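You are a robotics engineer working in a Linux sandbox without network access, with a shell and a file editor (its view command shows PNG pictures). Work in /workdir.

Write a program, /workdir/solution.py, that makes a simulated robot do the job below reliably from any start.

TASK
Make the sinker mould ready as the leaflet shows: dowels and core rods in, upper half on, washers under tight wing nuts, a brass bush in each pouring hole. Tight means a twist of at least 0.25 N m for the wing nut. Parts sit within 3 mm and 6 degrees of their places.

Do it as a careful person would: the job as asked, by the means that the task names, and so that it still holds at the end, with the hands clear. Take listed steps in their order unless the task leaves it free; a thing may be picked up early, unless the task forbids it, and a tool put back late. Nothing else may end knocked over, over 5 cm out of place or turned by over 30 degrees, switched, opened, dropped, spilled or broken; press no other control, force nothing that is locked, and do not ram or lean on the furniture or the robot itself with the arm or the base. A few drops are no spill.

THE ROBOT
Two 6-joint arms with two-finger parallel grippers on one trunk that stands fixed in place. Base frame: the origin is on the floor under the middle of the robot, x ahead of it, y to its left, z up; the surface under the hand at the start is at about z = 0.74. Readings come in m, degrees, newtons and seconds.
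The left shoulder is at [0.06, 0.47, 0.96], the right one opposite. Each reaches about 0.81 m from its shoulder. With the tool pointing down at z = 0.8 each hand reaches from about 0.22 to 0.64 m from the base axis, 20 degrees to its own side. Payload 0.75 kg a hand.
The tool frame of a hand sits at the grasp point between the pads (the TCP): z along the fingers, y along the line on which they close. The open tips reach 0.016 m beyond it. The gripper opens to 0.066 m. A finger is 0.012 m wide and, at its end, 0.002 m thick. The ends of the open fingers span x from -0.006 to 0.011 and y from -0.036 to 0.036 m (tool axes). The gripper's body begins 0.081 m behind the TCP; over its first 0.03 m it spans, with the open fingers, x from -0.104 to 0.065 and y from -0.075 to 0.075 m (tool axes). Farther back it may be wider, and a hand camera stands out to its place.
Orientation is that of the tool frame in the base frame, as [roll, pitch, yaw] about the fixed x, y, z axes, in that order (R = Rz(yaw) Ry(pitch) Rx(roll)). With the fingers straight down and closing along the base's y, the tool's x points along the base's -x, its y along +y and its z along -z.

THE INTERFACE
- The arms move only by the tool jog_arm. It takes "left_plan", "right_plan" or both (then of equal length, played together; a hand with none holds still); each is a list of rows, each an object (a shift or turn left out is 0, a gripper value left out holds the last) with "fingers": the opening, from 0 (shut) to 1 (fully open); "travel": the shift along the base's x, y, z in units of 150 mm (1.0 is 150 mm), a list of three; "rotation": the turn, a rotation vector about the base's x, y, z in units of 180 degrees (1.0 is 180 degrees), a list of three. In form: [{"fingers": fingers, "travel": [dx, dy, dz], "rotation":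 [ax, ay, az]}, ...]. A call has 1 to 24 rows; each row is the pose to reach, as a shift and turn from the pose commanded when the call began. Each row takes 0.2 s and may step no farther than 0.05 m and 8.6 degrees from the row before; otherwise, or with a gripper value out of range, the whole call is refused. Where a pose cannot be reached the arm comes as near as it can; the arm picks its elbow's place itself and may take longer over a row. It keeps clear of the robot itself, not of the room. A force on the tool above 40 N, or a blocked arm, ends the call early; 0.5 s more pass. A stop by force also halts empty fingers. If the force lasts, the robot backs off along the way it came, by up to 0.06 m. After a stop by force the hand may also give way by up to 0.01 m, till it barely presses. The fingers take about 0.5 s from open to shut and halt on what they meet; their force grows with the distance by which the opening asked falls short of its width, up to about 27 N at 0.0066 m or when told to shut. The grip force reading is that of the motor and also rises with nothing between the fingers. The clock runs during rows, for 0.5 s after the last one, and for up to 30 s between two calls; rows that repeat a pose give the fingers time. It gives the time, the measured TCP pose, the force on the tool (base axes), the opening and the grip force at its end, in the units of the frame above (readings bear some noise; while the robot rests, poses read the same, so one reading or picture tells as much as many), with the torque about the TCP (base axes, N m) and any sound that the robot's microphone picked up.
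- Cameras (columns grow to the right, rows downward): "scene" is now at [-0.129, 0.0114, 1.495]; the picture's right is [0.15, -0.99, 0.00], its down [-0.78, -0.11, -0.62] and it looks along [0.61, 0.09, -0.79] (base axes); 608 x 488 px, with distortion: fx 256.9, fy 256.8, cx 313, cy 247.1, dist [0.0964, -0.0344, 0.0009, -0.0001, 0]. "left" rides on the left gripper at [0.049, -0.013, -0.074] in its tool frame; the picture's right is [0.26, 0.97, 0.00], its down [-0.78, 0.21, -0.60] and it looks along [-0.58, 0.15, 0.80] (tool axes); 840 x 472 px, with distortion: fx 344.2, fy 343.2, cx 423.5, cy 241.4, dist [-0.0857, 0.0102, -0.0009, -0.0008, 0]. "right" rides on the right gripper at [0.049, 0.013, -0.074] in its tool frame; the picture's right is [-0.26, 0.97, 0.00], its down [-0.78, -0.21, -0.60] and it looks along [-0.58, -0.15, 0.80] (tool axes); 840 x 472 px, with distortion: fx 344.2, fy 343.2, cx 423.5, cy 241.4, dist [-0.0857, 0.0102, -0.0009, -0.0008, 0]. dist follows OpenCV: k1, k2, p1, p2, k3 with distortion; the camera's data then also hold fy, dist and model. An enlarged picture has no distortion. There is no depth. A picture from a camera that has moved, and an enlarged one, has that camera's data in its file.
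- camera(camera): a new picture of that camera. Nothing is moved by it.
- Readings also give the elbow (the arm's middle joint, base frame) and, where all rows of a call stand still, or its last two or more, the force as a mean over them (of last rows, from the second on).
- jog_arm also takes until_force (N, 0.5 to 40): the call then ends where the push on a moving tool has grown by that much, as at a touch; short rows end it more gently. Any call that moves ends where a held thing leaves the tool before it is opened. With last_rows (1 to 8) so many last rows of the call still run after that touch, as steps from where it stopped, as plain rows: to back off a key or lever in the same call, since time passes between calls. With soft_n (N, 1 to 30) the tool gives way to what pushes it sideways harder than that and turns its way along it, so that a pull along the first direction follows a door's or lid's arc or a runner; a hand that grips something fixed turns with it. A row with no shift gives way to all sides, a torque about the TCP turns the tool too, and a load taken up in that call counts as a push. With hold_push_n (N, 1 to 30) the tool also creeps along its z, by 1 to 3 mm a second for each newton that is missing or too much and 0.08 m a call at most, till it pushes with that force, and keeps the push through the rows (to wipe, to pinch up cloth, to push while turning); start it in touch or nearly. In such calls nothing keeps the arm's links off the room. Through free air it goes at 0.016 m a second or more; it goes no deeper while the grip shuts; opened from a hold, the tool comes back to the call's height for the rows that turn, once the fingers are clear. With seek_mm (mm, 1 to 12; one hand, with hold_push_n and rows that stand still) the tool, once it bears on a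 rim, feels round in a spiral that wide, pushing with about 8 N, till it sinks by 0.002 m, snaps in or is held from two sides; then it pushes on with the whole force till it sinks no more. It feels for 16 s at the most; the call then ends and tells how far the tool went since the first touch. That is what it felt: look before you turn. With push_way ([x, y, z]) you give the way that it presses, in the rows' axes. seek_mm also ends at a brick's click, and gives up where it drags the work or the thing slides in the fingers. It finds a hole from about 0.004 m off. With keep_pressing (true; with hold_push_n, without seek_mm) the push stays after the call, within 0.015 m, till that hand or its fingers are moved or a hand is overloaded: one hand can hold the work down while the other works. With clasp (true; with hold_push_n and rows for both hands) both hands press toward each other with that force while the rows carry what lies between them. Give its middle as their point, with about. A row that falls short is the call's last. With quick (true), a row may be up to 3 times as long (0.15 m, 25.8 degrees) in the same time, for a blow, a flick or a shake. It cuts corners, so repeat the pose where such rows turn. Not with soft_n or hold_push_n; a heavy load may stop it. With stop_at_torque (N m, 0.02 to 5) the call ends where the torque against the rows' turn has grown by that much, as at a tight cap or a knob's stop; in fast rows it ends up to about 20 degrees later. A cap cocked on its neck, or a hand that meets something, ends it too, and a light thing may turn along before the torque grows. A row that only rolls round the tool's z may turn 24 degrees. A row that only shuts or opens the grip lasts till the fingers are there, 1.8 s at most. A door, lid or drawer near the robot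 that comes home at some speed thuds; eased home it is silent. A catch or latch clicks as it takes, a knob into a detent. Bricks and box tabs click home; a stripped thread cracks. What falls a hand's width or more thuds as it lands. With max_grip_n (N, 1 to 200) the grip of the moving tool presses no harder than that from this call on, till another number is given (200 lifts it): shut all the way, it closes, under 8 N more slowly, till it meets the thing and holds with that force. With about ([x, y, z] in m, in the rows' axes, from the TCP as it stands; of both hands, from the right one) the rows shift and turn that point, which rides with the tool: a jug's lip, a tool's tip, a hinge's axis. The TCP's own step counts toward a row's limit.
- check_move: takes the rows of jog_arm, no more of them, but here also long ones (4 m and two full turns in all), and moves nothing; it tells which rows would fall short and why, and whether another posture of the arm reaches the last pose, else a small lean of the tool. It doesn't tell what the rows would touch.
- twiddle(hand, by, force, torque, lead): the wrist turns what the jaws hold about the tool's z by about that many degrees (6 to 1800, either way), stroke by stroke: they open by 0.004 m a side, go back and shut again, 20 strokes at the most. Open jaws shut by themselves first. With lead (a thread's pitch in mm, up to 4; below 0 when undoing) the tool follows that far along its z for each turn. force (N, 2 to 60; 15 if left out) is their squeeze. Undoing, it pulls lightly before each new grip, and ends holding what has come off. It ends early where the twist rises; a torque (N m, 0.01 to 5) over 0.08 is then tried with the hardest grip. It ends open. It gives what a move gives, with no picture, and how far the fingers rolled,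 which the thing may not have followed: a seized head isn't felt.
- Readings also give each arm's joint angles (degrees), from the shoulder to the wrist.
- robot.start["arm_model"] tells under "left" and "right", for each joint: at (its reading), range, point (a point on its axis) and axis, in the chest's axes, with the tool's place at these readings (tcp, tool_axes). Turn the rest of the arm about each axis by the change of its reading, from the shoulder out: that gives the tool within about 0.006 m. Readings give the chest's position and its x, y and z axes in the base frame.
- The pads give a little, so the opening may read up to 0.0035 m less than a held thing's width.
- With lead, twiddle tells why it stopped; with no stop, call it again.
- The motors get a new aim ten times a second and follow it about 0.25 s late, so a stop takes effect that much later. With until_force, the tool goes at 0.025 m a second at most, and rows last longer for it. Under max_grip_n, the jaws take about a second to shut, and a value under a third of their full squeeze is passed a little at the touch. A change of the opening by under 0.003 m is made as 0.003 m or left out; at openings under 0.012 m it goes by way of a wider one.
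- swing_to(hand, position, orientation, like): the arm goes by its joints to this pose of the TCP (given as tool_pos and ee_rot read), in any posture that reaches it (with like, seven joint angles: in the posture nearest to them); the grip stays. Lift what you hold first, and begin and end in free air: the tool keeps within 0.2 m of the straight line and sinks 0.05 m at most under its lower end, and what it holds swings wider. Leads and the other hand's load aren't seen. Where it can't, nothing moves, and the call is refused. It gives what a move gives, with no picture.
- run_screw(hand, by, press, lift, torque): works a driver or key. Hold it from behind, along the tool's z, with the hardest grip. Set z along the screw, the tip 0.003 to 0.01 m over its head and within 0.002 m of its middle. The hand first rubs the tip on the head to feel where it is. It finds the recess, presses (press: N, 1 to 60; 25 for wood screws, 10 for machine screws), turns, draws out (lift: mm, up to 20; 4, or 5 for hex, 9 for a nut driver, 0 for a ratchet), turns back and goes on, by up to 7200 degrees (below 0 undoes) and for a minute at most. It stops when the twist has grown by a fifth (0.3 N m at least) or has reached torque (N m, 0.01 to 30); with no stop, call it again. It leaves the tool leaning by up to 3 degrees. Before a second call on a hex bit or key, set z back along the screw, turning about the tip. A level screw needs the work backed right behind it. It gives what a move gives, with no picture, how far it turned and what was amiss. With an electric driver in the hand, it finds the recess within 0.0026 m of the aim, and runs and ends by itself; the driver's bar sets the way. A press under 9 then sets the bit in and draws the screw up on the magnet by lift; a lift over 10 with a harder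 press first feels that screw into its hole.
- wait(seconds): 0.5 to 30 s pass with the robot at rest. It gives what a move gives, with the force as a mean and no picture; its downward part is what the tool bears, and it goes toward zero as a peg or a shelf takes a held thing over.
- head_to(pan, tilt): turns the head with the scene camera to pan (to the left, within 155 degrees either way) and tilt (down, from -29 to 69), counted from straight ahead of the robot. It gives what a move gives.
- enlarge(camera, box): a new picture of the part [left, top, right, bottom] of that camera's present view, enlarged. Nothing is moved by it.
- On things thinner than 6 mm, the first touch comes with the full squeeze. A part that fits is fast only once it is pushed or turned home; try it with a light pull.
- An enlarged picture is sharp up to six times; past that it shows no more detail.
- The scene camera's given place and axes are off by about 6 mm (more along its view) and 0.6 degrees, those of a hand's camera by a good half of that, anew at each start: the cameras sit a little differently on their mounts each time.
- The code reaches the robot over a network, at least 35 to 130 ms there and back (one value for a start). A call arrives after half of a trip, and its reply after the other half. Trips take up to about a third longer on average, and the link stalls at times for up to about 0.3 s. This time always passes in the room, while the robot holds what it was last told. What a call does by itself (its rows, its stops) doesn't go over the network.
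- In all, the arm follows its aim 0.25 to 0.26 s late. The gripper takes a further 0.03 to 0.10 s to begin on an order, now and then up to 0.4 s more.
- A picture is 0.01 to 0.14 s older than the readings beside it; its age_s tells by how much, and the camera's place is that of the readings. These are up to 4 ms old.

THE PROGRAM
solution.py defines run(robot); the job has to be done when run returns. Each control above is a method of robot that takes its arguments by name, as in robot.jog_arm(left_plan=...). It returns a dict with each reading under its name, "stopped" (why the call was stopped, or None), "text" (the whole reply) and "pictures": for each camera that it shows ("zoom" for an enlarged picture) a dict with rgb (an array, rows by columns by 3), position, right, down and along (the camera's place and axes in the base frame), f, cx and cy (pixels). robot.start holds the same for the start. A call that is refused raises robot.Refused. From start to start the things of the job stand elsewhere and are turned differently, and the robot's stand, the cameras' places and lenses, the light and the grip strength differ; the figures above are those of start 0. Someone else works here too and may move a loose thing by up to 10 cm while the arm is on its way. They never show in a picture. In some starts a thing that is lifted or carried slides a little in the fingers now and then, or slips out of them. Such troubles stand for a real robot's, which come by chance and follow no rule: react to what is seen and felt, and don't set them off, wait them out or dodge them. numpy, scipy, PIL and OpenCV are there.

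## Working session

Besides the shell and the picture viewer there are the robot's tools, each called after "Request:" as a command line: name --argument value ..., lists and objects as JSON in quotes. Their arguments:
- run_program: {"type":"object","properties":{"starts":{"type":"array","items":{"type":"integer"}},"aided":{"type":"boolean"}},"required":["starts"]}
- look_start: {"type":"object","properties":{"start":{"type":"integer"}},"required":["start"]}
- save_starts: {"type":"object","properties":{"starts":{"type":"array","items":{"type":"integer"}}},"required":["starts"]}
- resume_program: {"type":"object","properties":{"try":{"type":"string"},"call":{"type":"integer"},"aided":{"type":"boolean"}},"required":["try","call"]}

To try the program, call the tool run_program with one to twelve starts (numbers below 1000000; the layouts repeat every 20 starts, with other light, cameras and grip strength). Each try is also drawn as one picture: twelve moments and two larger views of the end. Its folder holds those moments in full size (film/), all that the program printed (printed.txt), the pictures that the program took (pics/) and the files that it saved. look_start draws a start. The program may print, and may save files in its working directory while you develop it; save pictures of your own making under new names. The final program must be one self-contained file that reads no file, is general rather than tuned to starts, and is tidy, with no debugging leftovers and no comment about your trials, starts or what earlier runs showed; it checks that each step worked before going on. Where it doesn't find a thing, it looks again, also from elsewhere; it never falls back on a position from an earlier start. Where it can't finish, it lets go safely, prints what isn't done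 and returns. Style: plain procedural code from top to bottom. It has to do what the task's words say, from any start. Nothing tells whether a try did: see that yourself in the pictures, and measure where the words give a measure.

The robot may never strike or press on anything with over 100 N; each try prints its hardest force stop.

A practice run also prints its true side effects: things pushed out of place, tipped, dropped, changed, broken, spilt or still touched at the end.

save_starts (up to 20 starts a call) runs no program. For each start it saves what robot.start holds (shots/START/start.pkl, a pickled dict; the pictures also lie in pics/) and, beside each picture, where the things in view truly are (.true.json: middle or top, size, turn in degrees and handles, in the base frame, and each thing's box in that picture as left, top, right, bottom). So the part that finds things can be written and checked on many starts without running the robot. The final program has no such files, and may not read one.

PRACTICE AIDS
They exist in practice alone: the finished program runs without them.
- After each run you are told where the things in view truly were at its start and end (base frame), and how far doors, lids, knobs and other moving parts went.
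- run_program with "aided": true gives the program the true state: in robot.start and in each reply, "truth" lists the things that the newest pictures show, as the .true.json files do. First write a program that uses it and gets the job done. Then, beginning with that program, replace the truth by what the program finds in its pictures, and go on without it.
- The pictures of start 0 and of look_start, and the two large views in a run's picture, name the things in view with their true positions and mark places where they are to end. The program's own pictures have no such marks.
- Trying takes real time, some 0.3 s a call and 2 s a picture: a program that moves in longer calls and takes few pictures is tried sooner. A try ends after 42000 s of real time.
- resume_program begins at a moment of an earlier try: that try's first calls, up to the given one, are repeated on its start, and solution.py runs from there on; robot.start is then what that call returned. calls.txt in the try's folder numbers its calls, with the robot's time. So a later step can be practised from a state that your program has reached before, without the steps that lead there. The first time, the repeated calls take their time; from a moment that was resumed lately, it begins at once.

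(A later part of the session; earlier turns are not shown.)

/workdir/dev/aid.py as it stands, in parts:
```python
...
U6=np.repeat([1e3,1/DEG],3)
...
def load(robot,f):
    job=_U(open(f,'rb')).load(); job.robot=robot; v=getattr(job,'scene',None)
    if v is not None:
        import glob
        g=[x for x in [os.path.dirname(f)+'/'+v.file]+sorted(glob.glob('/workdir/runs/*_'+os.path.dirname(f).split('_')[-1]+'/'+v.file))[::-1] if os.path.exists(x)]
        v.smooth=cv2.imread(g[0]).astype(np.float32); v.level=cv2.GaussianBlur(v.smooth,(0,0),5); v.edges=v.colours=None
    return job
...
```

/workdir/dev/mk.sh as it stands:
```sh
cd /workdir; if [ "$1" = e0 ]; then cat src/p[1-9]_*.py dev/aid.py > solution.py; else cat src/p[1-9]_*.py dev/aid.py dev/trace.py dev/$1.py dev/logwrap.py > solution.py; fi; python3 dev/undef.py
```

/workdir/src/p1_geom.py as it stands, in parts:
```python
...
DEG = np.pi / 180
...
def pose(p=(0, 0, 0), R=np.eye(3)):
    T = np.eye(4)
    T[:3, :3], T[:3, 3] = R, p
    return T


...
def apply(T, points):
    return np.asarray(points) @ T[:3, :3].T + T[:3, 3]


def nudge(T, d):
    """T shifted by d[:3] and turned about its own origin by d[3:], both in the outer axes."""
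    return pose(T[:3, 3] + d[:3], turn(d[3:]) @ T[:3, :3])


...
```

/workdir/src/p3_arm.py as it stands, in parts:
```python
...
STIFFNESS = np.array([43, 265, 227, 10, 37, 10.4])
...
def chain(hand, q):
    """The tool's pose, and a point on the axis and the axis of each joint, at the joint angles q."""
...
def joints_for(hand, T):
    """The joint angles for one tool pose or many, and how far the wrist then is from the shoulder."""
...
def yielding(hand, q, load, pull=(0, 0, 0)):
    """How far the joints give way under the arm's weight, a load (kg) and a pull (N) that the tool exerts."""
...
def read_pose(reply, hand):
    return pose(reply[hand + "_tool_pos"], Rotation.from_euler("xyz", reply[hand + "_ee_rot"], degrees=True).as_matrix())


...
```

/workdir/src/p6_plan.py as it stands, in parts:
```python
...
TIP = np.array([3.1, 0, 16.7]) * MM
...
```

Request:
run_program --starts '[55,40,48,41]' --aided true

```text
start 55: the program ran to its end; ended at 485 s after 312 calls; force stops 0; side effects: none; picture: runs/018_start55/film.png
truly, at the start (base frame, m): sinker mould base middle [0.398, 0.07, 0.77], turned 95.0 degrees; core rod middle [0.366, 0.441, 0.758], turned -163.0 degrees; brass sprue bush middle [0.462, 0.439, 0.763], turned 139.0 degrees; core rod middle [0.477, 0.533, 0.751], turned -5.0 degrees; brass sprue bush middle [0.573, 0.482, 0.751], turned 88.0 degrees; core rod middle [0.389, 0.37, 0.758], turned -91.0 degrees; brass sprue bush middle [0.499, 0.369, 0.765], turned -91.0 degrees; core rod middle [0.388, 0.324, 0.758], turned -91.0 degrees; brass sprue bush middle [0.412, 0.416, 0.763], turned -3.0 degrees; core rod middle [0.388, 0.278, 0.758], turned -91.0 degrees; brass sprue bush middle [0.411, 0.453,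 0.763], turned -179.0 degrees; upper mould half middle [0.501, -0.226, 0.76], turned -87.0 degrees; steel dowel middle [0.347, -0.311, 0.767], turned -63.0 degrees; thick washer middle [0.367, -0.142, 0.761], turned -87.0 degrees; steel dowel middle [0.444, -0.19, 0.767], turned 66.0 degrees; thick washer middle [0.37, -0.202, 0.761], turned -87.0 degrees
truly, at the end (base frame, m): sinker mould base middle [0.362, 0.048, 0.77], turned 111.0 degrees; core rod middle [0.383, -0.017, 0.772], turned 112.0 degrees; brass sprue bush middle [0.462, 0.439, 0.763], turned 139.0 degrees; core rod middle [0.335, 0.11, 0.772], turned 110.0 degrees; brass sprue bush middle [0.573, 0.482, 0.751], turned 88.0 degrees; core rod middle [0.347, 0.078, 0.772], turned 110.0 degrees; brass sprue bush middle [0.499, 0.369, 0.765], turned -91.0 degrees; core rod middle [0.371, 0.015, 0.772], turned 110.0 degrees; brass sprue bush middle [0.412, 0.416, 0.763], turned -3.0 degrees; core rod middle [0.359, 0.046, 0.772], turned 110.0 degrees; brass sprue bush middle [0.411, 0.453, 0.763], turned -179.0 degrees; upper mould half middle [0.339, -0.112, 0.764], turned 169.0 degrees; steel dowel middle [0.363, -0.047, 0.772], turned 47.0 degrees; thick washer middle [0.366, -0.141, 0.764], turned -84.0 degrees; steel dowel middle [0.3, 0.12, 0.772], turned 167.0 degrees; thick washer middle [0.37, -0.202, 0.761], turned -87.0 degrees

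start 40: the program ran to its end; ended at 126 s after 77 calls; force stops 0; side effects: none; picture: runs/018_start40/film.png
truly, at the start (base frame, m): sinker mould base middle [0.445, 0.026, 0.77], turned 43.0 degrees; core rod middle [0.491, 0.478, 0.746], turned 18.0 degrees; brass sprue bush middle [0.304, 0.347, 0.751], turned -91.0 degrees; core rod middle [0.394, 0.361, 0.758], turned -90.0 degrees; brass sprue bush middle [0.355, 0.472, 0.751], turned -179.0 degrees; core rod middle [0.394, 0.315, 0.758], turned -90.0 degrees; brass sprue bush middle [0.505, 0.315, 0.765], turned -90.0 degrees; core rod middle [0.394, 0.269, 0.758], turned -90.0 degrees; brass sprue bush middle [0.382, 0.416, 0.763], turned -97.0 degrees; core rod middle [0.394, 0.223, 0.758], turned -90.0 degrees; brass sprue bush middle [0.318, 0.294, 0.751], turned -61.0 degrees; upper mould half middle [0.505, -0.275, 0.76], turned -90.0 degrees; steel dowel middle [0.32, -0.318, 0.755], turned 95.0 degrees; thick washer middle [0.375, -0.185, 0.761], turned -90.0 degrees; steel dowel middle [0.455, -0.308, 0.767], turned 59.0 degrees; thick washer middle [0.375, -0.245, 0.761], turned -90.0 degrees
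truly, at the end (base frame, m): sinker mould base middle [0.445, 0.022, 0.77], turned 42.0 degrees; core rod middle [0.491, 0.478, 0.746], turned 18.0 degrees; brass sprue bush middle [0.304, 0.347, 0.751], turned -91.0 degrees; core rod middle [0.394, 0.361, 0.758], turned -90.0 degrees; brass sprue bush middle [0.355, 0.472, 0.751], turned -179.0 degrees; core rod middle [0.394, 0.315, 0.758], turned -90.0 degrees; brass sprue bush middle [0.505, 0.315, 0.765], turned -90.0 degrees; core rod middle [0.394, 0.269, 0.758], turned -90.0 degrees; brass sprue bush middle [0.382, 0.416, 0.763], turned -97.0 degrees; core rod middle [0.394, 0.223, 0.758], turned -90.0 degrees; brass sprue bush middle [0.318, 0.294, 0.751], turned -61.0 degrees; upper mould half middle [0.505, -0.275, 0.76], turned -90.0 degrees; steel dowel middle [0.32, -0.318, 0.755], turned 95.0 degrees; thick washer middle [0.375, -0.185, 0.761], turned -90.0 degrees; steel dowel middle [0.455, -0.308, 0.767], turned 59.0 degrees; thick washer middle [0.375, -0.245, 0.761], turned -90.0 degrees

start 48: the program ran to its end; ended at 129 s after 76 calls; force stops 0; side effects: none; picture: runs/018_start48/film.png
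truly, at the start (base frame, m): sinker mould base middle [0.384, -0.027, 0.77], turned -130.0 degrees; core rod middle [0.394, 0.357, 0.758], turned -90.0 degrees; brass sprue bush middle [0.317, 0.318, 0.751], turned 134.0 degrees; core rod middle [0.394, 0.311, 0.758], turned -90.0 degrees; brass sprue bush middle [0.505, 0.311, 0.765], turned -90.0 degrees; core rod middle [0.394, 0.265, 0.758], turned -90.0 degrees; brass sprue bush middle [0.505, 0.265, 0.765], turned -90.0 degrees; core rod middle [0.394, 0.219, 0.758], turned -90.0 degrees; brass sprue bush middle [0.469, 0.215, 0.763], turned 93.0 degrees; core rod middle [0.449, 0.418, 0.751], turned 48.0 degrees; brass sprue bush middle [0.466, 0.306, 0.763], turned 82.0 degrees; upper mould half middle [0.505, -0.325, 0.76], turned -90.0 degrees; steel dowel middle [0.405, -0.42, 0.767], turned 70.0 degrees; thick washer middle [0.375, -0.235, 0.761], turned -90.0 degrees; steel dowel middle [0.303, -0.311, 0.755], turned -137.0 degrees; thick washer middle [0.375, -0.295, 0.761], turned -90.0 degrees
truly, at the end (base frame, m): sinker mould base middle [0.386, -0.029, 0.77], turned -131.0 degrees; core rod middle [0.394, 0.357, 0.758], turned -90.0 degrees; brass sprue bush middle [0.317, 0.318, 0.751], turned 134.0 degrees; core rod middle [0.394, 0.311, 0.758], turned -90.0 degrees; brass sprue bush middle [0.505, 0.311, 0.765], turned -90.0 degrees; core rod middle [0.394, 0.265, 0.758], turned -90.0 degrees; brass sprue bush middle [0.505, 0.265, 0.765], turned -90.0 degrees; core rod middle [0.394, 0.219, 0.758], turned -90.0 degrees; brass sprue bush middle [0.469, 0.215, 0.763], turned 93.0 degrees; core rod middle [0.449, 0.418, 0.751], turned 48.0 degrees; brass sprue bush middle [0.466,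 0.306, 0.763], turned 82.0 degrees; upper mould half middle [0.505, -0.325, 0.76], turned -90.0 degrees; steel dowel middle [0.405, -0.42, 0.767], turned 70.0 degrees; thick washer middle [0.375, -0.235, 0.761], turned -90.0 degrees; steel dowel middle [0.303, -0.311, 0.755], turned -137.0 degrees; thick washer middle [0.375, -0.295, 0.761], turned -90.0 degrees

start 41: the program ran to its end; ended at 125 s after 77 calls; force stops 1, the hardest at 40 N; side effects: mould base is still touched; picture: runs/018_start41/film.png
truly, at the start (base frame, m): sinker mould base middle [0.5, 0.012, 0.77], turned -12.0 degrees; core rod middle [0.503, 0.426, 0.758], turned -115.0 degrees; brass sprue bush middle [0.575, 0.473, 0.751], turned 2.0 degrees; core rod middle [0.676, 0.424, 0.751], turned -55.0 degrees; brass sprue bush middle [0.478, 0.357, 0.763], turned 145.0 degrees; core rod middle [0.494, 0.315, 0.758], turned -90.0 degrees; brass sprue bush middle [0.605, 0.315, 0.765], turned -90.0 degrees; core rod middle [0.494, 0.269, 0.758], turned -90.0 degrees; brass sprue bush middle [0.408, 0.445, 0.751], turned -88.0 degrees; core rod middle [0.423, 0.209, 0.746], turned -5.0 degrees; brass sprue bush middle [0.585, 0.163, 0.751], turned -179.0 degrees; upper mould half middle [0.562, -0.24, 0.76], turned -80.0 degrees; steel dowel middle [0.678, -0.318, 0.755], turned 129.0 degrees; thick washer middle [0.418, -0.174, 0.761], turned -80.0 degrees; steel dowel middle [0.461, -0.227, 0.767], turned -68.0 degrees; thick washer middle [0.428, -0.233, 0.761], turned -80.0 degrees
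truly, at the end (base frame, m): sinker mould base middle [0.501, 0.012, 0.77], turned -12.0 degrees; core rod middle [0.503, 0.426, 0.758], turned -115.0 degrees; brass sprue bush middle [0.575, 0.473, 0.751], turned 2.0 degrees; core rod middle [0.676, 0.424, 0.751], turned -55.0 degrees; brass sprue bush middle [0.478, 0.357, 0.763], turned 145.0 degrees; core rod middle [0.494, 0.315, 0.758], turned -90.0 degrees; brass sprue bush middle [0.605, 0.315, 0.765], turned -90.0 degrees; core rod middle [0.494, 0.269, 0.758], turned -90.0 degrees; brass sprue bush middle [0.408, 0.445, 0.751], turned -88.0 degrees; core rod middle [0.423, 0.209, 0.746], turned -5.0 degrees; brass sprue bush middle [0.585, 0.163, 0.751], turned -179.0 degrees; upper mould half middle [0.562, -0.24, 0.76], turned -80.0 degrees; thick washer middle [0.418, -0.174, 0.761], turned -80.0 degrees; mould rod board middle [0.54, 0.315, 0.751], turned -90.0 degrees; mould nut board middle [0.497, -0.251, 0.751], turned -80.0 degrees; sinker mould leaflet middle [0.8, -0.03, 0.873], turned -82.0 degrees
```

```bash
cd /workdir; grep -v "^  File\|^    " runs/018_start55/out.txt | cut -c1-150
```

```text
[37] inspect dowel True [352.7, -305.6, 767.1] err[5.7, 5.4, 0.1] tilt 0/0
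[39] inspect nut True [449.1, -287.0, 760.6] 
[41] inspect nut True [380.1, -258.7, 760.8] 
[43] inspect upper True [508.0, -252.3, 760.4] err[7.0, -26.3, 0.4] tilt 0/0
[45] inspect washer True [374.8, -196.2, 760.5] err[4.8, 5.8, -0.5] tilt 4/0
[47] inspect dowel True [448.0, -183.5, 766.7] err[4.0, 6.5, -0.3] tilt 0/0
[49] inspect washer True [370.7, -135.8, 761.5] err[3.7, 6.2, 0.5] tilt 4/0
[52] inspect rod True [386.1, 284.6, 758.9] err[-1.9, 6.6, 0.9] tilt 90/0
[54] inspect rod True [386.0, 330.7, 759.1] err[-2.0, 6.7, 1.1] tilt 90/0
[56] inspect rod True [386.0, 376.8, 758.9] err[-3.0, 6.8, 0.9] tilt 90/0
[58] inspect bush True [496.7, 377.1, 765.9] err[-2.3, 8.1, 0.9] tilt 3/0
[60] inspect bush True [409.4, 423.3, 763.4] err[-2.6, 7.3, 0.4] tilt 4/0
[62] inspect rod True [362.3, 447.3, 758.7] err[-3.7, 6.3, 0.7] tilt 90/0
[64] inspect bush True [458.8, 447.1, 763.4] err[-3.2, 8.1, 0.4] tilt 1/0
[66] inspect bush True [407.9, 460.2, 763.5] err[-3.1, 7.2, 0.5] tilt 1/0
[68] inspect bush True [568.8, 491.2, 751.3] err[-4.2, 9.2, 0.3] tilt 88/90
[70] inspect rod True [473.3, 540.9, 751.4] err[-3.7, 7.9, 0.4] tilt 102/13
[70] DRAG left 1 7 tool z [-0.  0. -1.] to [361.59  51.6  109.43]
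[72]   see base  0.81 w281 [0.0, 0.1, -0.0, -0.0, 0.0, -0.1] err[0.6, 7.0, 0.0] tilt 0/0
[75]   jaws 0.0 -> 51.8
[83]   jaws 66.0 -> 65.9
[85]   see base  0.80 w305 [0.5, 4.8, 0.0, -0.0, -0.0, 1.5] err[0.8, 6.1, 0.0] tilt 0/0
[85]   base at [362.8, 54.1] 111.1
[85] PICK dowel [352.0, -306.3, 767.2] right grip 37 cost 0.2/0.0
[88]   see dowel  0.74 w64 [1.0, 0.3, 1.5, 0.7, -4.4, -0.1] err[6.0, 4.9, 1.7] tilt 5/0
[90]   see dowel  0.77 w64 [0.0, 0.1, -0.6, -0.2, 0.1, -0.6] err[5.9, 4.9, 1.1] tilt 4/0
[93]   jaws 0.0 -> 8.3
[95]   see dowel held 0.80 w45 [0.1, 0.1, 0.3, 0.2, 3.8, 0.0] err[5.2, 4.6, 0.7] tilt 2/1
[95] INSERT [-89.0, 33.0, 32.0]
[97]   see base  0.79 w177 [-0.2, -0.4, 0.0, -0.0, 0.0, -0.0] err[0.6, 5.7, 0.0] tilt 0/0
[97]   see dowel held 0.82 w45 [0.1, 0.0, 0.0, -0.2, 0.5, 0.0] err[0.9, 5.2, 0.5] tilt 0/0
[100]   see base  0.78 w143 [-0.0, 0.2, 0.0, -0.0, -0.0, 0.0] err[0.6, 5.9, 0.0] tilt 0/0
[100]   see dowel held 0.79 w43 [0.0, 0.0, 0.0, 0.1, 0.2, -0.0] err[1.1, 5.2, 1.3] tilt 0/0
[100]   misfit [0.7, 18.3]
[102]   misfit [1.3, 17.6]
[104]   misfit [0.5, 18.3]
[106]   misfit [0.8, 16.8]
[108]   misfit [0.8, 16.5]
[110]   misfit [1.4, 17.4]
[112]   misfit [0.8, 17.3]
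[113]   misfit [1.3, 9.7]
[114]   misfit [1.4, 1.0]
[115]   misfit [1.5, 1.0]
[116]   misfit [1.5, 0.5]
[118]   jaws 19.7 -> 19.7
[120]   see dowel  0.77 w46 [-0.1, 0.0, 0.2, -1.2, 0.0, -0.0] err[2.2, 5.8, 0.7] tilt 1/0
[120] SEATED dowel True [-0.1, -0.2, 0.7]
[120] PICK dowel [448.6, -184.4, 766.7] right grip 31 cost 1.5/0.8
[123]   see dowel  0.79 w67 [-0.0, -0.1, 0.2, -0.1, -0.1, -0.0] err[4.6, 5.4, -0.1] tilt 0/0
[125]   see dowel  0.79 w65 [0.1, -0.0, 0.2, -0.3, -0.3, -0.0] err[4.7, 5.4, 0.1] tilt 0/0
[128]   jaws 0.0 -> 8.7
[130]   see dowel held 0.81 w46 [-0.3, 0.2, 0.0, -1.1, 0.4, 0.5] err[5.6, 6.2, -0.2] tilt 1/1
[130] INSERT [89.0, 33.0, 32.0]
[132]   see base  0.78 w151 [0.1, -0.1, 0.0, -0.0, 0.0, 0.0] err[1.8, 5.6, 0.0] tilt 0/0
[132]   see dowel held 0.80 w46 [-0.0, -0.1, 0.1, 0.2, 0.2, -0.1] err[1.3, 5.2, 0.3] tilt 0/0
[135]   see base  0.76 w139 [0.1, 0.1, -0.0, -0.0, 0.0, 0.0] err[1.9, 5.7, 0.0] tilt 0/0
[135]   see dowel held 0.81 w46 [0.1, 0.0, 0.1, -0.0, 0.2, 0.0] err[1.0, 5.8, -0.1] tilt 0/0
[135]   misfit [0.1, 18.9]
[136]   misfit [0.6, 9.9]
[137]   misfit [0.7, -0.2]
[139]   jaws 19.7 -> 19.7
[141]   see dowel  0.77 w46 [-0.2, -0.1, 0.1, -0.5, 0.3, 0.0] err[1.3, 5.0, -0.0] tilt 0/0
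[141] SEATED dowel True [0.1, -0.0, -0.0]
[141] PICK rod [475.6, 539.7, 751.4] left grip 56 cost 0.6/0.2
[145]   see rod  0.79 w92 [-0.1, 0.1, 0.1, -1.3, 1.0, -0.1] err[-1.5, 6.8, 0.5] tilt 104/13
[147]   see rod  0.76 w91 [-0.0, 0.5, 0.3, 0.1, -0.4, 0.1] err[-1.5, 7.4, 0.8] tilt 103/13
[150]   jaws 0.0 -> 11.8
[152]   see rod held 0.72 w76 [-0.3, -0.2, 0.1, 0.4, 0.5, -0.1] err[-2.4, 8.5, 0.8] tilt 103/12
[152] INSERT [68.0, 4.5, 32.0]
[154]   see base  0.80 w132 [0.0, -0.1, -0.0, 0.0, 0.0, -0.0] err[2.1, 5.7, 0.0] tilt 0/0
[154]   see rod held 0.77 w75 [-0.2, 0.0, 0.4, 0.8, -0.1, 0.4] err[0.8, 5.5, 0.2] tilt 90/1
[157]   see base  0.80 w98 [0.0, 0.1, -0.0, -0.0, 0.0, -0.0] err[2.2, 5.7, 0.0] tilt 0/0
[157]   see rod held 0.77 w75 [-0.0, 0.0, 0.2, -0.3, -0.4, -0.0] err[1.3, 5.7, -0.2] tilt 90/2
[157]   misfit [0.9, 5.8]
[159]   misfit [0.5, 6.5]
[161]   misfit [0.9, 7.2]
[163]   misfit [1.1, 6.1]
[165]   misfit [0.8, 5.5]
[167]   misfit [2.2, 6.6]
[169]   misfit [1.6, 5.8]
[170]   misfit [1.3, 0.7]
[171]   misfit [0.7, 0.4]
[173]   jaws 22.8 -> 22.8
[175]   see rod  0.78 w98 [0.1, 0.2, 0.4, 2.1, -0.1, -0.2] err[1.1, 5.2, 0.8] tilt 91/1
[175] SEATED rod True [-0.4, -0.5, 0.8]
[175] PICK rod [387.6, 283.7, 758.9] left grip 19 cost 0.6/0.1
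[177]   see rod  0.82 w113 [0.0, -0.2, 0.1, 1.4, -0.0, 0.1] err[-0.4, 5.5, 1.0] tilt 90/0
[179]   see rod  0.81 w113 [-0.0, -0.1, -0.3, 1.6, 0.0, -0.1] err[-0.4, 5.4, 0.7] tilt 90/0
[182]   jaws 0.0 -> 11.9
[184]   see rod held 0.78 w80 [-0.2, -0.2, 0.0, 1.3, -1.2, 0.1] err[-0.0, 5.1, 0.5] tilt 89/0
[184] INSERT [0.0, 4.5, 32.0]
[187]   see base  0.71 w175 [0.1, -0.0, -0.0, -0.0, 0.0, 0.0] err[2.2, 5.6, -0.0] tilt 0/0
[187]   see rod held 0.78 w82 [0.0, 0.0, -0.1, 0.1, -0.0, -0.1] err[2.1, 6.1, 0.7] tilt 90/1
[190]   see base  0.68 w144 [-0.1, 0.1, -0.0, -0.0, -0.0, 0.0] err[2.1, 5.6, -0.0] tilt 0/0
[190]   see rod held 0.79 w86 [0.1, -0.0, -0.1, -0.1, 0.0, -0.0] err[2.3, 5.9, 0.9] tilt 90/1
[190]   misfit [0.4, 7.0]
[192]   misfit [1.4, 7.3]
[194]   misfit [0.3, 6.3]
[195]   misfit [0.9, 1.1]
[196]   misfit [0.7, 0.2]
[198]   jaws 22.8 -> 22.8
[200]   see rod  0.78 w113 [0.4, 0.2, 0.6, -1.0, -0.6, -0.4] err[1.9, 6.0, 0.8] tilt 90/1
[200] SEATED rod True [-0.3, -1.1, 0.8]
[200] PICK rod [387.4, 329.6, 759.1] left grip 19 cost 0.6/0.2
[203]   see rod  0.82 w113 [0.1, -0.2, 0.1, 0.9, 0.2, 0.1] err[-0.5, 5.4, 1.2] tilt 90/0
[205]   see rod  0.81 w113 [0.1, -0.0, -0.2, 1.5, -0.0, -0.1] err[-0.5, 5.2, 1.0] tilt 90/0
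[208]   jaws 0.0 -> 11.8
[210]   see rod held 0.80 w85 [-0.2, -0.1, -0.1, 1.3, -1.6, -0.0] err[-0.2, 5.6, 0.9] tilt 88/0
[210] INSERT [-34.0, 4.5, 32.0]
[213]   see base  0.70 w143 [0.1, -0.0, -0.0, -0.0, -0.0, 0.0] err[2.1, 5.5, -0.0] tilt 0/0
[213]   see rod held 0.75 w85 [-0.0, -0.0, -0.1, 0.2, -0.2, 0.1] err[2.0, 6.1, 0.6] tilt 90/2
[216]   see base  0.67 w110 [-0.1, 0.2, -0.0, 0.0, 0.0, 0.0] err[2.0, 5.7, -0.0] tilt 0/0
[216]   see rod held 0.77 w84 [0.1, -0.0, -0.1, -0.8, 0.1, -0.2] err[2.6, 6.3, 1.0] tilt 90/2
[216]   misfit [1.6, 7.0]
[218]   misfit [1.3, 7.2]
[220]   misfit [0.4, 5.1]
[221]   misfit [0.9, 1.1]
[222]   misfit [0.8, 1.0]
[223]   misfit [0.9, -0.3]
[225]   jaws 22.8 -> 22.8
[227]   see rod  0.78 w113 [0.2, 0.1, 0.8, -1.2, -0.7, -0.4] err[2.2, 5.3, 0.5] tilt 90/1
[227] SEATED rod True [-0.4, -1.1, 0.5]
[227] PICK rod [387.5, 375.7, 758.9] left grip 20 cost 0.7/0.1
[230]   see rod  0.82 w108 [0.3, -0.2, -0.1, 0.8, -0.4, -0.1] err[-1.2, 5.6, 0.8] tilt 89/0
[232]   see rod  0.80 w110 [-0.1, 0.1, 0.1, 1.4, 0.8, 0.0] err[-1.3, 5.7, 0.9] tilt 90/0
[235]   jaws 0.0 -> 11.9
[237]   see rod held 0.82 w79 [-0.5, -0.1, -0.3, 1.5, -0.8, 0.0] err[-0.8, 5.9, 1.7] tilt 89/1
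[237] INSERT [34.0, 4.5, 32.0]
[240]   see base  0.74 w174 [0.2, -0.1, -0.0, -0.0, 0.0, 0.0] err[2.1, 5.4, -0.0] tilt 0/0
[240]   see rod held 0.79 w82 [0.1, -0.1, -0.1, 0.1, 0.3, -0.0] err[1.5, 5.1, 0.7] tilt 90/1
[243]   see base  0.73 w129 [-0.1, 0.0, -0.0, -0.0, -0.0, -0.0] err[2.0, 5.4, -0.0] tilt 0/0
[243]   see rod held 0.80 w82 [0.1, 0.0, -0.2, -0.0, -0.1, -0.1] err[1.4, 5.6, 1.5] tilt 90/0
[243]   misfit [1.2, 4.7]
[245]   misfit [1.3, 7.2]
[247]   misfit [0.3, 6.0]
[248]   misfit [0.8, 2.0]
[251]   see base  0.73 w140 [0.2, 0.1, -0.0, -0.0, -0.0, 0.0] err[2.2, 5.5, -0.0] tilt 0/0
[251]   see rod held 0.83 w78 [0.0, -0.1, -0.0, -0.2, -0.0, 0.2] err[2.6, 5.4, 1.4] tilt 90/1
[251]   misfit [2.2, 8.4]
[253]   misfit [1.6, 5.1]
[255]   misfit [0.7, 6.6]
[257]   misfit [0.7, 6.9]
[259]   misfit [0.8, 5.0]
[261]   misfit [1.0, 6.9]
[263]   misfit [0.5, 6.2]
[264]   misfit [0.3, 0.5]
[265]   misfit [0.3, 0.3]
[267]   jaws 22.8 -> 22.8
[269]   see rod  0.81 w108 [0.5, 0.1, 0.6, -1.3, -0.9, -0.3] err[1.5, 5.5, 0.9] tilt 90/1
[269] SEATED rod True [-0.3, -0.9, 0.9]
[269] PICK rod [363.7, 446.3, 758.6] left grip 20 cost 2.2/0.6
[271]   see rod  0.80 w108 [-0.1, -0.0, 0.2, -0.5, 1.0, -0.3] err[-2.4, 5.3, 0.8] tilt 90/0
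[273]   see rod  0.81 w108 [0.0, 0.2, 0.2, 0.7, -0.2, -0.2] err[-2.4, 5.5, 1.1] tilt 90/0
[276]   jaws 0.0 -> 11.8
[278]   see rod held 0.80 w78 [-0.2, 0.2, -0.3, -0.9, -1.2, -0.8] err[-2.4, 5.7, 0.7] tilt 89/6
[278] INSERT [-68.0, 4.5, 32.0]
[280]   see base  0.75 w89 [0.1, 0.0, -0.0, 0.0, -0.0, -0.0] err[2.1, 5.4, -0.0] tilt 0/0
[280]   see rod held 0.82 w77 [0.0, -0.1, -0.1, 0.2, -0.1, 0.1] err[2.3, 6.1, 1.2] tilt 90/0
[283]   see base  0.76 w73 [-0.2, 0.0, -0.0, 0.0, 0.0, -0.0] err[1.9, 5.5, -0.0] tilt 0/0
[283]   see rod held 0.81 w77 [0.0, -0.0, -0.0, 0.5, 0.1, 0.1] err[3.1, 5.9, 0.7] tilt 90/0
[283]   misfit [0.6, 5.9]
[285]   misfit [1.4, 8.6]
[287]   misfit [1.8, 8.9]
[289]   misfit [1.1, 7.8]
[291]   misfit [1.2, 4.1]
[293]   misfit [0.4, 8.0]
[294]   misfit [0.6, 1.4]
[295]   misfit [0.6, 0.9]
[296]   misfit [0.8, 0.3]
[298]   jaws 22.8 -> 22.8
[300]   see rod  0.82 w108 [0.2, 0.4, 0.7, -0.5, -0.6, -0.6] err[2.0, 5.3, 0.9] tilt 90/1
[300] SEATED rod True [-0.3, -0.8, 0.9]
[300] PICK upper [507.9, -253.6, 760.2] right grip 21 cost 1.0/0.2
[304]   see upper  0.74 w162 [-0.1, 0.3, 0.2, 0.1, -0.2, 0.2] err[6.8, -27.3, 0.4] tilt 0/0
[306]   see upper  0.84 w118 [-0.1, 0.0, 0.0, -0.0, 0.3, -0.0] err[6.8, -27.3, 0.5] tilt 0/0
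[309]   jaws 0.0 -> 51.9
[311]   see upper held 0.80 w110 [1.8, 0.0, 0.4, 0.0, 15.2, 0.2] err[6.8, -26.7, 10.2] tilt 16/16
[311] SET DOWN [280.0, -100.0, 748.0] [0. 0. 1.]
Traceback (most recent call last):
<run_path>.Trouble: the right arm stopped: stopped in row 10 (right hand): the held thing left the tool; the commanded pose is now the measured one
```

```bash
cd /workdir; for s in 40 48 41; do grep -v "^  File\|^    \|inspect.*True" runs/018_start$s/out.txt | cut -c1-220; done; grep -h "inspect" runs/018_start4?/out.txt | grep -v "nut\|tilt 90/0" | awk '{printf "%s %s %s%s%s %s | ", $3,$4,$8,$9,$10,$12}'; cat > dev/dr.py <<'E'
from replay import *
def rows(d,a,b):
    L=pickle.load(open(f'/workdir/runs/{d}/log.pkl','rb'))
    for i in range(a,min(b,len(L))):
        n,k,r=L[i]
        if n!='jog_arm': continue
        h='left' if 'left_plan' in k else 'right'; T=read_pose(r,h)
        print(i,h[0],len(k[h+'_plan']),'tip',(apply(T,TIP)*1e3).round(1),'z',T[:3,2].round(2),'F',r[h+'_wrist_force'],'M',r[h+'_moment'],'o',round(r[h+'_opening']*1e3,1),(r['stopped'] or '')[:60])
if __name__=='__main__': rows(sys.argv[1],int(sys.argv[2]),int(sys.argv[3]))
E
bash dev/mk.sh e0; cd dev; echo; for s in 40 48 41; do python3 dr.py 018_start$s 72 90; done;  python3 dr.py 018_start55 74 85
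```

```text
[70] DRAG left 1 16 tool z [ 0.   -0.19 -0.98] to [337.11   9.2   70.28]
[72]   see base  0.77 w129 [-0.3, 0.1, 0.0, 0.0, 0.0, -0.1] err[6.3, 3.2, 0.0] tilt 0/0
[75]   jaws 0.0 -> 54.0
Traceback (most recent call last):
<run_path>.Trouble: the left arm stopped: stopped in row 3 (left hand): the held thing left the tool; the commanded pose is now the measured one
[70] DRAG left -1 6 tool z [ 0.    0.19 -0.98] to [ 352.93  -14.1  -118.1 ]
[72]   see base  0.79 w286 [-0.2, 0.0, 0.0, -0.0, -0.0, -0.1] err[4.3, -1.0, 0.0] tilt 0/0
[75]   jaws 0.0 -> 54.3
Traceback (most recent call last):
<run_path>.Trouble: the left arm stopped: stopped in row 3 (left hand): the held thing left the tool; the commanded pose is now the measured one
[70] DRAG right -1 11 tool z [ 0.17  0.19 -0.97] to [476.79 -50.55  10.8 ]
[74]   see base  0.72 w161 [-1.2, 2.0, 0.0, 0.0, -0.0, -0.3] err[-3.4, 5.1, 0.0] tilt 0/0
Traceback (most recent call last):
<run_path>.Trouble: the right arm stopped: stopped in row 1 (right hand): the force on the tool passed its limit at 40 N (the readings are from after the stop); the commanded pose is now the measured one
dowel True err[10.2,6.0,-7.6] 92/0 | dowel True err[7.8,2.9,-0.0] 0/0 | upper True err[7.2,-98.2,3.7] 2/0 | washer True err[8.0,3.0,-0.1] 4/0 | washer True err[7.3,3.0,0.4] 4/0 | rod True err[6.3,3.1,0.8] 89/0 | rod True err[6.2,3.1,0.7] 89/0 | bush True err[6.9,3.2,-0.1] 5/0 | rod True err[6.0,3.1,0.8] 89/0 | bush True err[5.8,3.6,0.9] 5/0 | bush True err[5.7,2.9,0.1] 90/90 | rod True err[6.1,3.2,0.7] 89/0 | bush True err[5.8,3.1,0.7] 1/0 | bush True err[5.3,3.9,-0.2] 88/90 | rod True err[5.9,3.3,0.8] 89/90 | dowel True err[0.4,4.1,-1.6] 1/0 | upper True err[-2.1,3.8,0.5] 0/0 | washer True err[-0.9,3.7,-0.0] 4/0 | dowel True err[-1.1,3.9,-0.5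] 2/0 | washer True err[-1.4,4.4,0.2] 4/0 | bush True err[-3.8,4.4,0.4] 90/90 | rod True err[-3.6,3.8,1.0] 89/0 | bush True err[-3.7,4.8,0.9] 6/0 | bush True err[-3.1,4.3,0.3] 4/0 | rod True err[-4.0,4.2,0.6] 89/0 | rod True err[-3.6,5.2,0.0] 102/16 | bush True err[-4.5,3.2,-0.3] 90/90 | bush True err[-3.6,4.0,-0.4] 88/90 | dowel True err[2.3,-1.0,0.2] 0/0 | upper True err[3.2,-1.7,0.5] 0/0 | dowel True err[3.8,-1.0,0.1] 2/0 | washer True err[3.5,-1.0,0.2] 4/0 | washer True err[4.0,-0.8,-0.2] 6/0 | bush True err[5.4,-0.9,0.1] 6/0 | bush True err[6.2,0.1,-0.3] 9/0 | bush True err[5.8,-0.9,0.1] 6/0 | bush True err[5.7,-1.1,0.8] 6/0 | bush True err[6.8,-0.2,0.1] 4/0 | rod True err[6.3,-0.6,0.1] 102/19 | UNDEFINED screw_down in move_part

73 l 5 tip [506.9 115.2 784.8] z [ 0.11 -0.15 -0.98] F [-10.8, 8.4, 2.8] M [0.23, 0.22, -0.01] o 65.9 
74 l 6 tip [510.7 112.7 759.9] z [ 0.11 -0.15 -0.98] F [-11.2, 8.7, 3.4] M [0.1, 0.25, -0.02] o 65.9 
75 l 1 tip [510.9 112.9 759.5] z [ 0.11 -0.14 -0.98] F [3.8, -2.0, 11.1] M [0.68, 0.94, -0.07] o 54.0 
76 l 3 tip [501.6 111.8 763.6] z [ 0.11 -0.16 -0.98] F [25.2, -5.2, -9.7] M [0.33, 0.06, 0.01] o 53.5 
77 l 3 tip [472.6 103.8 772.3] z [ 0.07 -0.14 -0.99] F [-0.4, -0.2, 0.4] M [-0.02, 0.07, 0.04] o 0.0 stopped in row 3 (left hand): the held thing left the tool; 
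73 l 5 tip [462.   45.3 786.2] z [ 0.11 -0.15 -0.98] F [-11.9, 12.0, 3.0] M [0.19, 0.18, 0.04] o 66.0 
74 l 6 tip [465.6  41.8 759. ] z [ 0.11 -0.15 -0.98] F [-11.3, 11.5, 2.6] M [0.17, 0.17, -0.01] o 66.0 
75 l 1 tip [465.7  41.7 758.9] z [ 0.11 -0.15 -0.98] F [-15.1, 14.3, 4.9] M [-0.11, -0.04, 0.04] o 54.3 
76 l 3 tip [441.8  40.7 772.3] z [ 0.1  -0.14 -0.98] F [-7.0, 7.9, 0.7] M [-0.04, -0.12, -0.04] o 0.0 stopped in row 3 (left hand): the held thing left the tool; 
72 r 20 tip [429.6  -8.4 849. ] z [ 0.24  0.15 -0.96] F [-9.2, -13.4, 0.2] M [-0.15, 0.17, -0.07] o 66.1 
73 r 3 tip [397.2  49.4 807.9] z [ 0.25  0.19 -0.95] F [-8.7, -14.8, 1.1] M [-0.14, 0.14, -0.07] o 66.1 
75 r 5 tip [398.1  59.2 777. ] z [ 0.25  0.2  -0.95] F [-8.5, -15.7, 3.0] M [-0.15, 0.03, -0.01] o 66.1 
76 r 6 tip [399.1  65.3 757.6] z [ 0.25  0.2  -0.95] F [-7.2, -13.6, 8.0] M [-0.45, 0.24, -0.08] o 66.1 
77 r 1 tip [399.2  63.7 756.6] z [ 0.25  0.19 -0.95] F [5.4, 9.5, 5.4] M [-0.35, 0.24, -0.06] o 58.8 stopped in row 1 (right hand): the force on the tool passed 
74 l 6 tip [368.  168.6 759.5] z [-0.02 -0.06 -1.  ] F [0.3, -0.8, 4.2] M [0.21, 0.19, -0.06] o 65.9 
75 l 1 tip [368.6 168.6 759.3] z [-0.02 -0.07 -1.  ] F [5.0, -4.0, 10.7] M [0.36, 0.49, -0.1] o 51.8 
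76 l 3 tip [353.7 158.7 760.2] z [-0.04 -0.08 -1.  ] F [16.1, 1.7, -10.1] M [0.39, -0.67, 0.49] o 52.2 
77 l 3 tip [341.2 150.3 760.2] z [-0.04 -0.08 -1.  ] F [16.2, 0.7, -4.3] M [0.17, -0.64, 0.59] o 52.1 
78 l 3 tip [327.4 142.  760.3] z [-0.04 -0.07 -1.  ] F [13.5, -2.9, -5.9] M [0.2, -0.42, 0.51] o 52.1 
79 l 3 tip [315.  134.5 760.5] z [-0.04 -0.07 -1.  ] F [14.0, -3.9, -7.0] M [0.03, -0.17, 0.55] o 52.2 
80 l 3 tip [307.8 131.  761.3] z [-0.04 -0.07 -1.  ] F [15.3, -7.1, -5.9] M [0.3, 0.0, 0.26] o 52.1 
81 l 2 tip [307.4 131.1 761.2] z [-0.04 -0.07 -1.  ] F [-1.1, 1.3, 0.8] M [-0.3, -0.29, 0.12] o 52.1 
82 l 2 tip [307.4 131.1 761.2] z [-0.04 -0.07 -1.  ] F [-1.0, 2.1, -0.2] M [-0.31, -0.32, 0.15] o 52.1 
83 l 1 tip [307.5 131.4 761.2] z [-0.04 -0.07 -1.  ] F [-1.3, 2.1, -2.0] M [-0.28, -0.15, 0.05] o 65.9 
84 l 9 tip [307.4 131.6 830.7] z [-0.05 -0.08 -1.  ] F [-1.2, 1.6, -6.8] M [-0.22, -0.19, 0.02] o 65.9 
```

```bash
cd /workdir/dev; python3 dr.py 018_start55 92 95; python3 dr.py 018_start55 149 151; python3 dr.py 018_start55 308 311; python3 - <<'E'
from replay import *
for d,ii in (('018_start55',(74,75)),('018_start40',(74,75)),('018_start41',(76,77))):
    L=pickle.load(open(f'/workdir/runs/{d}/log.pkl','rb'))
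    for i in ii:
        n,k,r=L[i]; h='left' if 'left_plan' in k else 'right'
        print(d,i,joints_for(h,read_pose(r,h))[0]/DEG,r[h+'_finger_force'],r['time'],round(float(joints_for(h,read_pose(r,h))[1]),3))
print(L[77][1]); print(L[77][2]['text'][:900])
E
```

```text
92 r 4 tip [ 349.1 -311.4  774. ] z [-0.01 -0.05 -1.  ] F [-6.2, -3.7, 3.4] M [-0.11, 0.23, -0.03] o 19.5 
93 r 1 tip [ 350.  -311.3  774. ] z [-0.   -0.05 -1.  ] F [-3.5, -3.2, 3.3] M [-0.14, 0.29, -0.04] o 8.3 
94 r 9 tip [ 348.8 -311.5  819.9] z [-0.   -0.05 -1.  ] F [0.3, -0.1, -7.7] M [0.09, -0.25, 0.06] o 8.3 
149 l 4 tip [477.2 509.1 755. ] z [ 0.03 -0.12 -0.99] F [5.3, 0.1, 2.5] M [0.0, 0.24, -0.14] o 22.3 
150 l 1 tip [476.9 509.1 754.7] z [ 0.03 -0.12 -0.99] F [-2.4, -1.5, 3.5] M [0.07, -0.27, 0.0] o 11.8 
308 r 6 tip [ 503.6 -261.4  761.2] z [ 0.01 -0.2  -0.98] F [1.2, 1.2, 3.6] M [-0.15, 0.22, -0.03] o 61.9 
309 r 1 tip [ 503.7 -261.6  760.9] z [ 0.01 -0.2  -0.98] F [-1.9, -1.2, 6.5] M [0.15, 0.05, -0.02] o 51.9 
310 r 9 tip [ 506.1 -263.9  804. ] z [ 0.01 -0.22 -0.98] F [0.2, 0.3, -11.1] M [0.0, -0.26, 0.06] o 51.9 
018_start55 74 [-42.8   32.07 101.44  -5.1   45.1   38.52] 0.0 124.9 0.428
018_start55 75 [-42.76  32.07 101.49  -5.08  44.91  38.56] 32.7 126.0 0.428
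018_start40 74 [-36.96  50.16  66.2   -3.78  53.58 -77.18] 0.0 121.6 0.538
018_start40 75 [-37.02  50.31  65.97  -3.48  53.82 -77.39] 23.0 123.2 0.538
018_start41 76 [  60.2    58.08   52.51   -8.52   52.11 -103.1 ] 0.0 124.0 0.567
018_start41 77 [  60.21   58.33   52.11   -8.75   52.88 -102.79] 1.0 124.8 0.568
{'right_plan': [{'travel': [np.float64(0.0), np.float64(0.0), np.float64(0.0)], 'rotation': [np.float64(0.0), np.float64(0.0), np.float64(0.0)], 'fingers': 0.0}]}
time: 124.8
left_tool_pos: [0.2484, 0.4708, 1.0484]
left_ee_rot: [179.9, -0.4, 180.0]
left_wrist_force: [0.1, -0.2, 0.6]
left_mean force: [5.02, 0.35, 0.44]
left_moment: [0.01, 0.05, 0.02]
left_opening: 0.0661
left_finger_force: 0.1
left_joint angles: [-0.2, -32.3, 0.0, 121.8, -0.1, 91.0, -0.2]
left_elbow: [-0.0501, 0.4701, 1.2449]
right_tool_pos: [0.3921, 0.0612, 0.7718]
right_ee_rot: [-165.7, -11.6, -14.2]
right_wrist_force: [5.4, 9.5, 5.4]
right_mean force: [-9.21, -16.48, 8.5]
right_moment: [-0.35, 0.24, -0.06]
right_opening: 0.0588
right_finger_force: 1.0
right_joint angles: [60.2, 58.5, 0.0, 52.0, -8.8, 52.9, -102.8]
right_elbow: [0.2031, -0.221, 1.066]
right joints allow a turn about the tool's z of: [270.0, -70.0]
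chest position: [-0.0, 0.0001, 0.9602]
chest axes: [[1.0, 0.0, 0.0], [0.0, 1.0, -0.0001], [0.0, 0.0001, 1.0]]
head pan, tilt: [0.1, 52.0]
stops so far: 1, the hardest a
```

```bash
cd /workdir/dev; cat > sl.py <<'E'
from replay import *
def scan(d):
    L=pickle.load(open(f'/workdir/runs/{d}/log.pkl','rb')); cmd={}; out=[]
    for i,(n,k,r) in enumerate(L):
        if n=='swing_to': h=k['hand']; cmd[h]=pose(k['position'],Rotation.from_euler('xyz',k['orientation'],degrees=True).as_matrix()); nrows=0; last=np.zeros(6)
        elif n=='jog_arm':
            h='left' if 'left_plan' in k else 'right'; R=k[h+'_plan']; nrows=len(R)
            if r['stopped'] or h not in cmd: cmd.pop(h,None); continue
            D=[np.zeros(6)]+[np.r_[np.array(x['travel'])*.15,np.array(x['rotation'])*np.pi] for x in R]
            cmd[h]=nudge(cmd[h],D[-1]); last=D[-1]
        else: continue
        T=read_pose(r,h); q=joints_for(h,T)[0]; _,pts,ax=chain(h,q); J=np.vstack([np.cross(ax,T[:3,3]-pts).T,ax.T])
        w=np.r_[r[h+'_wrist_force'],r[h+'_moment']]; tau=-J.T@w
        a=joints_for(h,cmd[h])[0]; act=q+yielding(h,q,0)+tau/STIFFNESS
        out.append(dict(i=i,h=h,n=nrows,last=last,q=q,cmd=a,act=act,fr=tau/STIFFNESS,c=J@(act-a),J=J,open=r[h+'_opening']))
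    return out
if __name__=='__main__':
    O=scan('018_start55')
    for o in O:
        if 96<o['i']<119 or 154<o['i']<166: print(o['i'],o['n'],'cart',(o['c']*U6).round(1),'fric',(o['fr']/DEG).round(2),'cmd-q',((o['cmd']-o['q']-yielding(o['h'],o['q'],0))/DEG).round(2))
E
python3 sl.py
```

```text
98 3 cart [ 3.4 -4.2  5.2 -0.3 -0.2 -0.3] fric [-0.5   0.48  0.47 -0.35  0.64  0.09] cmd-q [-0.06  1.13  0.31  0.04  0.01  0.1 ]
99 2 cart [ 4.9 -2.   7.6  0.3 -0.7 -0.3] fric [-0.22  0.36  0.33 -0.64  0.26  0.06] cmd-q [ 0.19  1.26  0.19 -0.19  0.15  0.01]
101 3 cart [-6.   2.8 -5.2  0.1  0.7  0.2] fric [ 0.4  -0.67 -0.43  0.81  0.21 -0.05] cmd-q [-0.09 -1.11 -0.68  0.16  0.59 -0.08]
102 3 cart [-3.5  7.1  8.4  1.5 -0.  -0. ] fric [ 0.35  0.3   0.1   1.   -0.48 -0.01] cmd-q [-0.09  1.17  0.21  0.09 -0.23 -0.07]
103 3 cart [ -4.8 -14.1  -9.8  -3.5   1.8  -0. ] fric [-0.32 -0.24  0.38 -0.48  2.58 -0.1 ] cmd-q [-0.06 -0.96 -0.36  0.02  0.16 -0.02]
104 3 cart [ 5.3 -4.5  7.7 -0.1 -0.9 -0. ] fric [-0.5   0.43  0.41 -0.95  0.48  0.05] cmd-q [-0.04  1.5  -0.04 -0.08  0.22  0.12]
105 3 cart [ 1.2  0.1 -2.8  0.1  0.1 -0.7] fric [-0.06 -0.63 -0.47  0.36 -0.19  0.28] cmd-q [ 0.1  -1.   -0.34  0.19  0.08 -0.18]
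106 3 cart [ 0.1 -0.7  6.6  0.3  0.1 -0.6] fric [-0.21  0.46  0.39  0.44  0.29  0.25] cmd-q [-0.07  1.3   0.18  0.16 -0.12 -0.11]
107 3 cart [ -8.3 -15.6 -13.3  -4.    2.9  -0.3] fric [-0.11 -0.09  0.63  0.22  3.21  0.15] cmd-q [ 0.16 -1.22 -0.06  0.06  0.11  0.29]
108 3 cart [ 7.  -6.3  6.  -0.3 -0.8 -0. ] fric [-0.6   0.43  0.43 -0.94  0.52 -0.01] cmd-q [ 0.11  1.38 -0.15 -0.03  0.39  0.31]
109 3 cart [ 3.3 -4.4 -5.9 -0.8 -0.2 -0. ] fric [-0.48 -0.65 -0.4  -0.56  0.28  0.17] cmd-q [-0.16 -1.17 -0.65  0.14  0.56  0.17]
110 3 cart [ 0.1  7.3  9.7  1.5 -1.   0.4] fric [ 0.34  0.19 -0.02  0.14 -0.89 -0.02] cmd-q [-0.11  1.17  0.15  0.13 -0.19 -0.11]
111 3 cart [ 1.5 -1.5 -4.8 -0.5 -0.3  0.1] fric [-0.15 -0.71 -0.47 -0.4   0.1  -0.04] cmd-q [-0.12 -1.22 -0.53  0.16  0.44 -0.14]
112 3 cart [ 5.5  9.5 12.6  2.5 -1.7  0.4] fric [ 0.01 -0.03 -0.36  0.08 -1.55 -0.25] cmd-q [-0.07  1.06  0.24  0.05 -0.19  0.03]
113 7 cart [ 6.1  0.3  6.7  0.6 -1.1  0.2] fric [-0.28  0.44  0.2  -0.71 -0.6  -0.12] cmd-q [ 0.03  1.07  0.41 -0.08 -0.36  0.11]
114 6 cart [-13.7   8.7   1.5   0.6   1.3   0.8] fric [ 1.4   1.03  0.62  1.73 -0.33 -0.44] cmd-q [ 0.16  1.17  0.69  0.15 -0.76 -0.2 ]
115 5 cart [-13.9   1.2  -3.9  -0.8   1.9   0.4] fric [ 1.04  1.7   1.12  1.67  0.1  -0.32] cmd-q [ 0.16  1.5   0.68  0.37 -0.99 -0.2 ]
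116 6 cart [-7.1  4.9  1.   0.6  0.6  0.2] fric [ 0.78  1.69  0.83  1.33 -1.4  -0.2 ] cmd-q [ 0.16  1.92  0.62  0.38 -1.24 -0.21]
117 1 cart [-2.8 -2.  -0.3 -0.4  0.7 -0. ] fric [ 0.11  1.02  0.66  0.47  0.37 -0.2 ] cmd-q [ 0.1   1.11  0.42  0.1  -0.23 -0.06]
118 1 cart [-3.1 -7.5  5.2 -1.5  1.  -0.4] fric [-0.12  0.28  0.69  0.16  2.3  -0.01] cmd-q [ 0.06  1.11  0.15  0.13  0.24 -0.12]
155 4 cart [ 19.4 -10.7  12.7  -4.2  -4.1   2.1] fric [ 0.78 -0.23 -1.   -0.74 -4.05  0.08] cmd-q [-0.03  1.26 -0.7   0.14  0.12 -0.02]
156 2 cart [ 16.9 -11.8  11.1  -3.8  -3.7   1.8] fric [ 0.77 -0.13 -0.93 -0.98 -3.99 -0.12] cmd-q [ 0.27  1.06 -0.43 -0.14 -0.24 -0.04]
158 3 cart [-15.8  10.6 -10.4   3.8   3.8  -1.4] fric [-0.23 -0.07  0.78  0.71  3.9   0.01] cmd-q [ 0.24 -1.41  0.69 -0.1  -0.09  0.4 ]
159 3 cart [ 3.1  6.6  4.3  1.  -0.7 -0.6] fric [ 0.54  0.4   0.5   1.7   0.74 -0.17] cmd-q [0.22 1.19 0.21 0.08 0.1  0.04]
160 3 cart [ 0.8 -1.5 -3.5 -0.8  0.3  0.5] fric [ 0.44 -0.69 -0.57 -0.74 -0.28  0.15] cmd-q [ 0.16 -1.13 -0.67  0.38  0.53 -0.42]
161 3 cart [23.1 -8.2 12.6 -4.2 -4.   2.9] fric [ 1.31 -0.18 -1.   -0.95 -4.18 -0.14] cmd-q [-0.07  1.21 -0.56  0.12 -0.13 -0.13]
162 3 cart [-6.2 -6.1 -3.9 -0.9  1.6  0.7] fric [-0.38 -0.56 -0.36 -2.14 -0.15  0.07] cmd-q [-0.08 -1.31 -0.16  0.   -0.19 -0.18]
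163 3 cart [-0.7 -2.7  5.8 -0.2 -0.1 -0.3] fric [-0.4   0.4   0.37  0.1   0.21 -0.05] cmd-q [-0.13  0.88  0.8   0.06 -0.52  0.12]
164 3 cart [-18.6   2.5  -8.9   2.3   4.   -1.3] fric [-1.06 -0.15  0.58 -0.42  3.31 -0.17] cmd-q [-0.13 -1.47  0.66  0.25 -0.03 -0.16]
165 3 cart [ 8.8 -7.7  9.7 -2.1 -1.7  1. ] fric [ 0.15  0.1  -0.33 -0.61 -1.5   0.1 ] cmd-q [-0.07  0.9   0.44  0.   -0.35  0.32]
```

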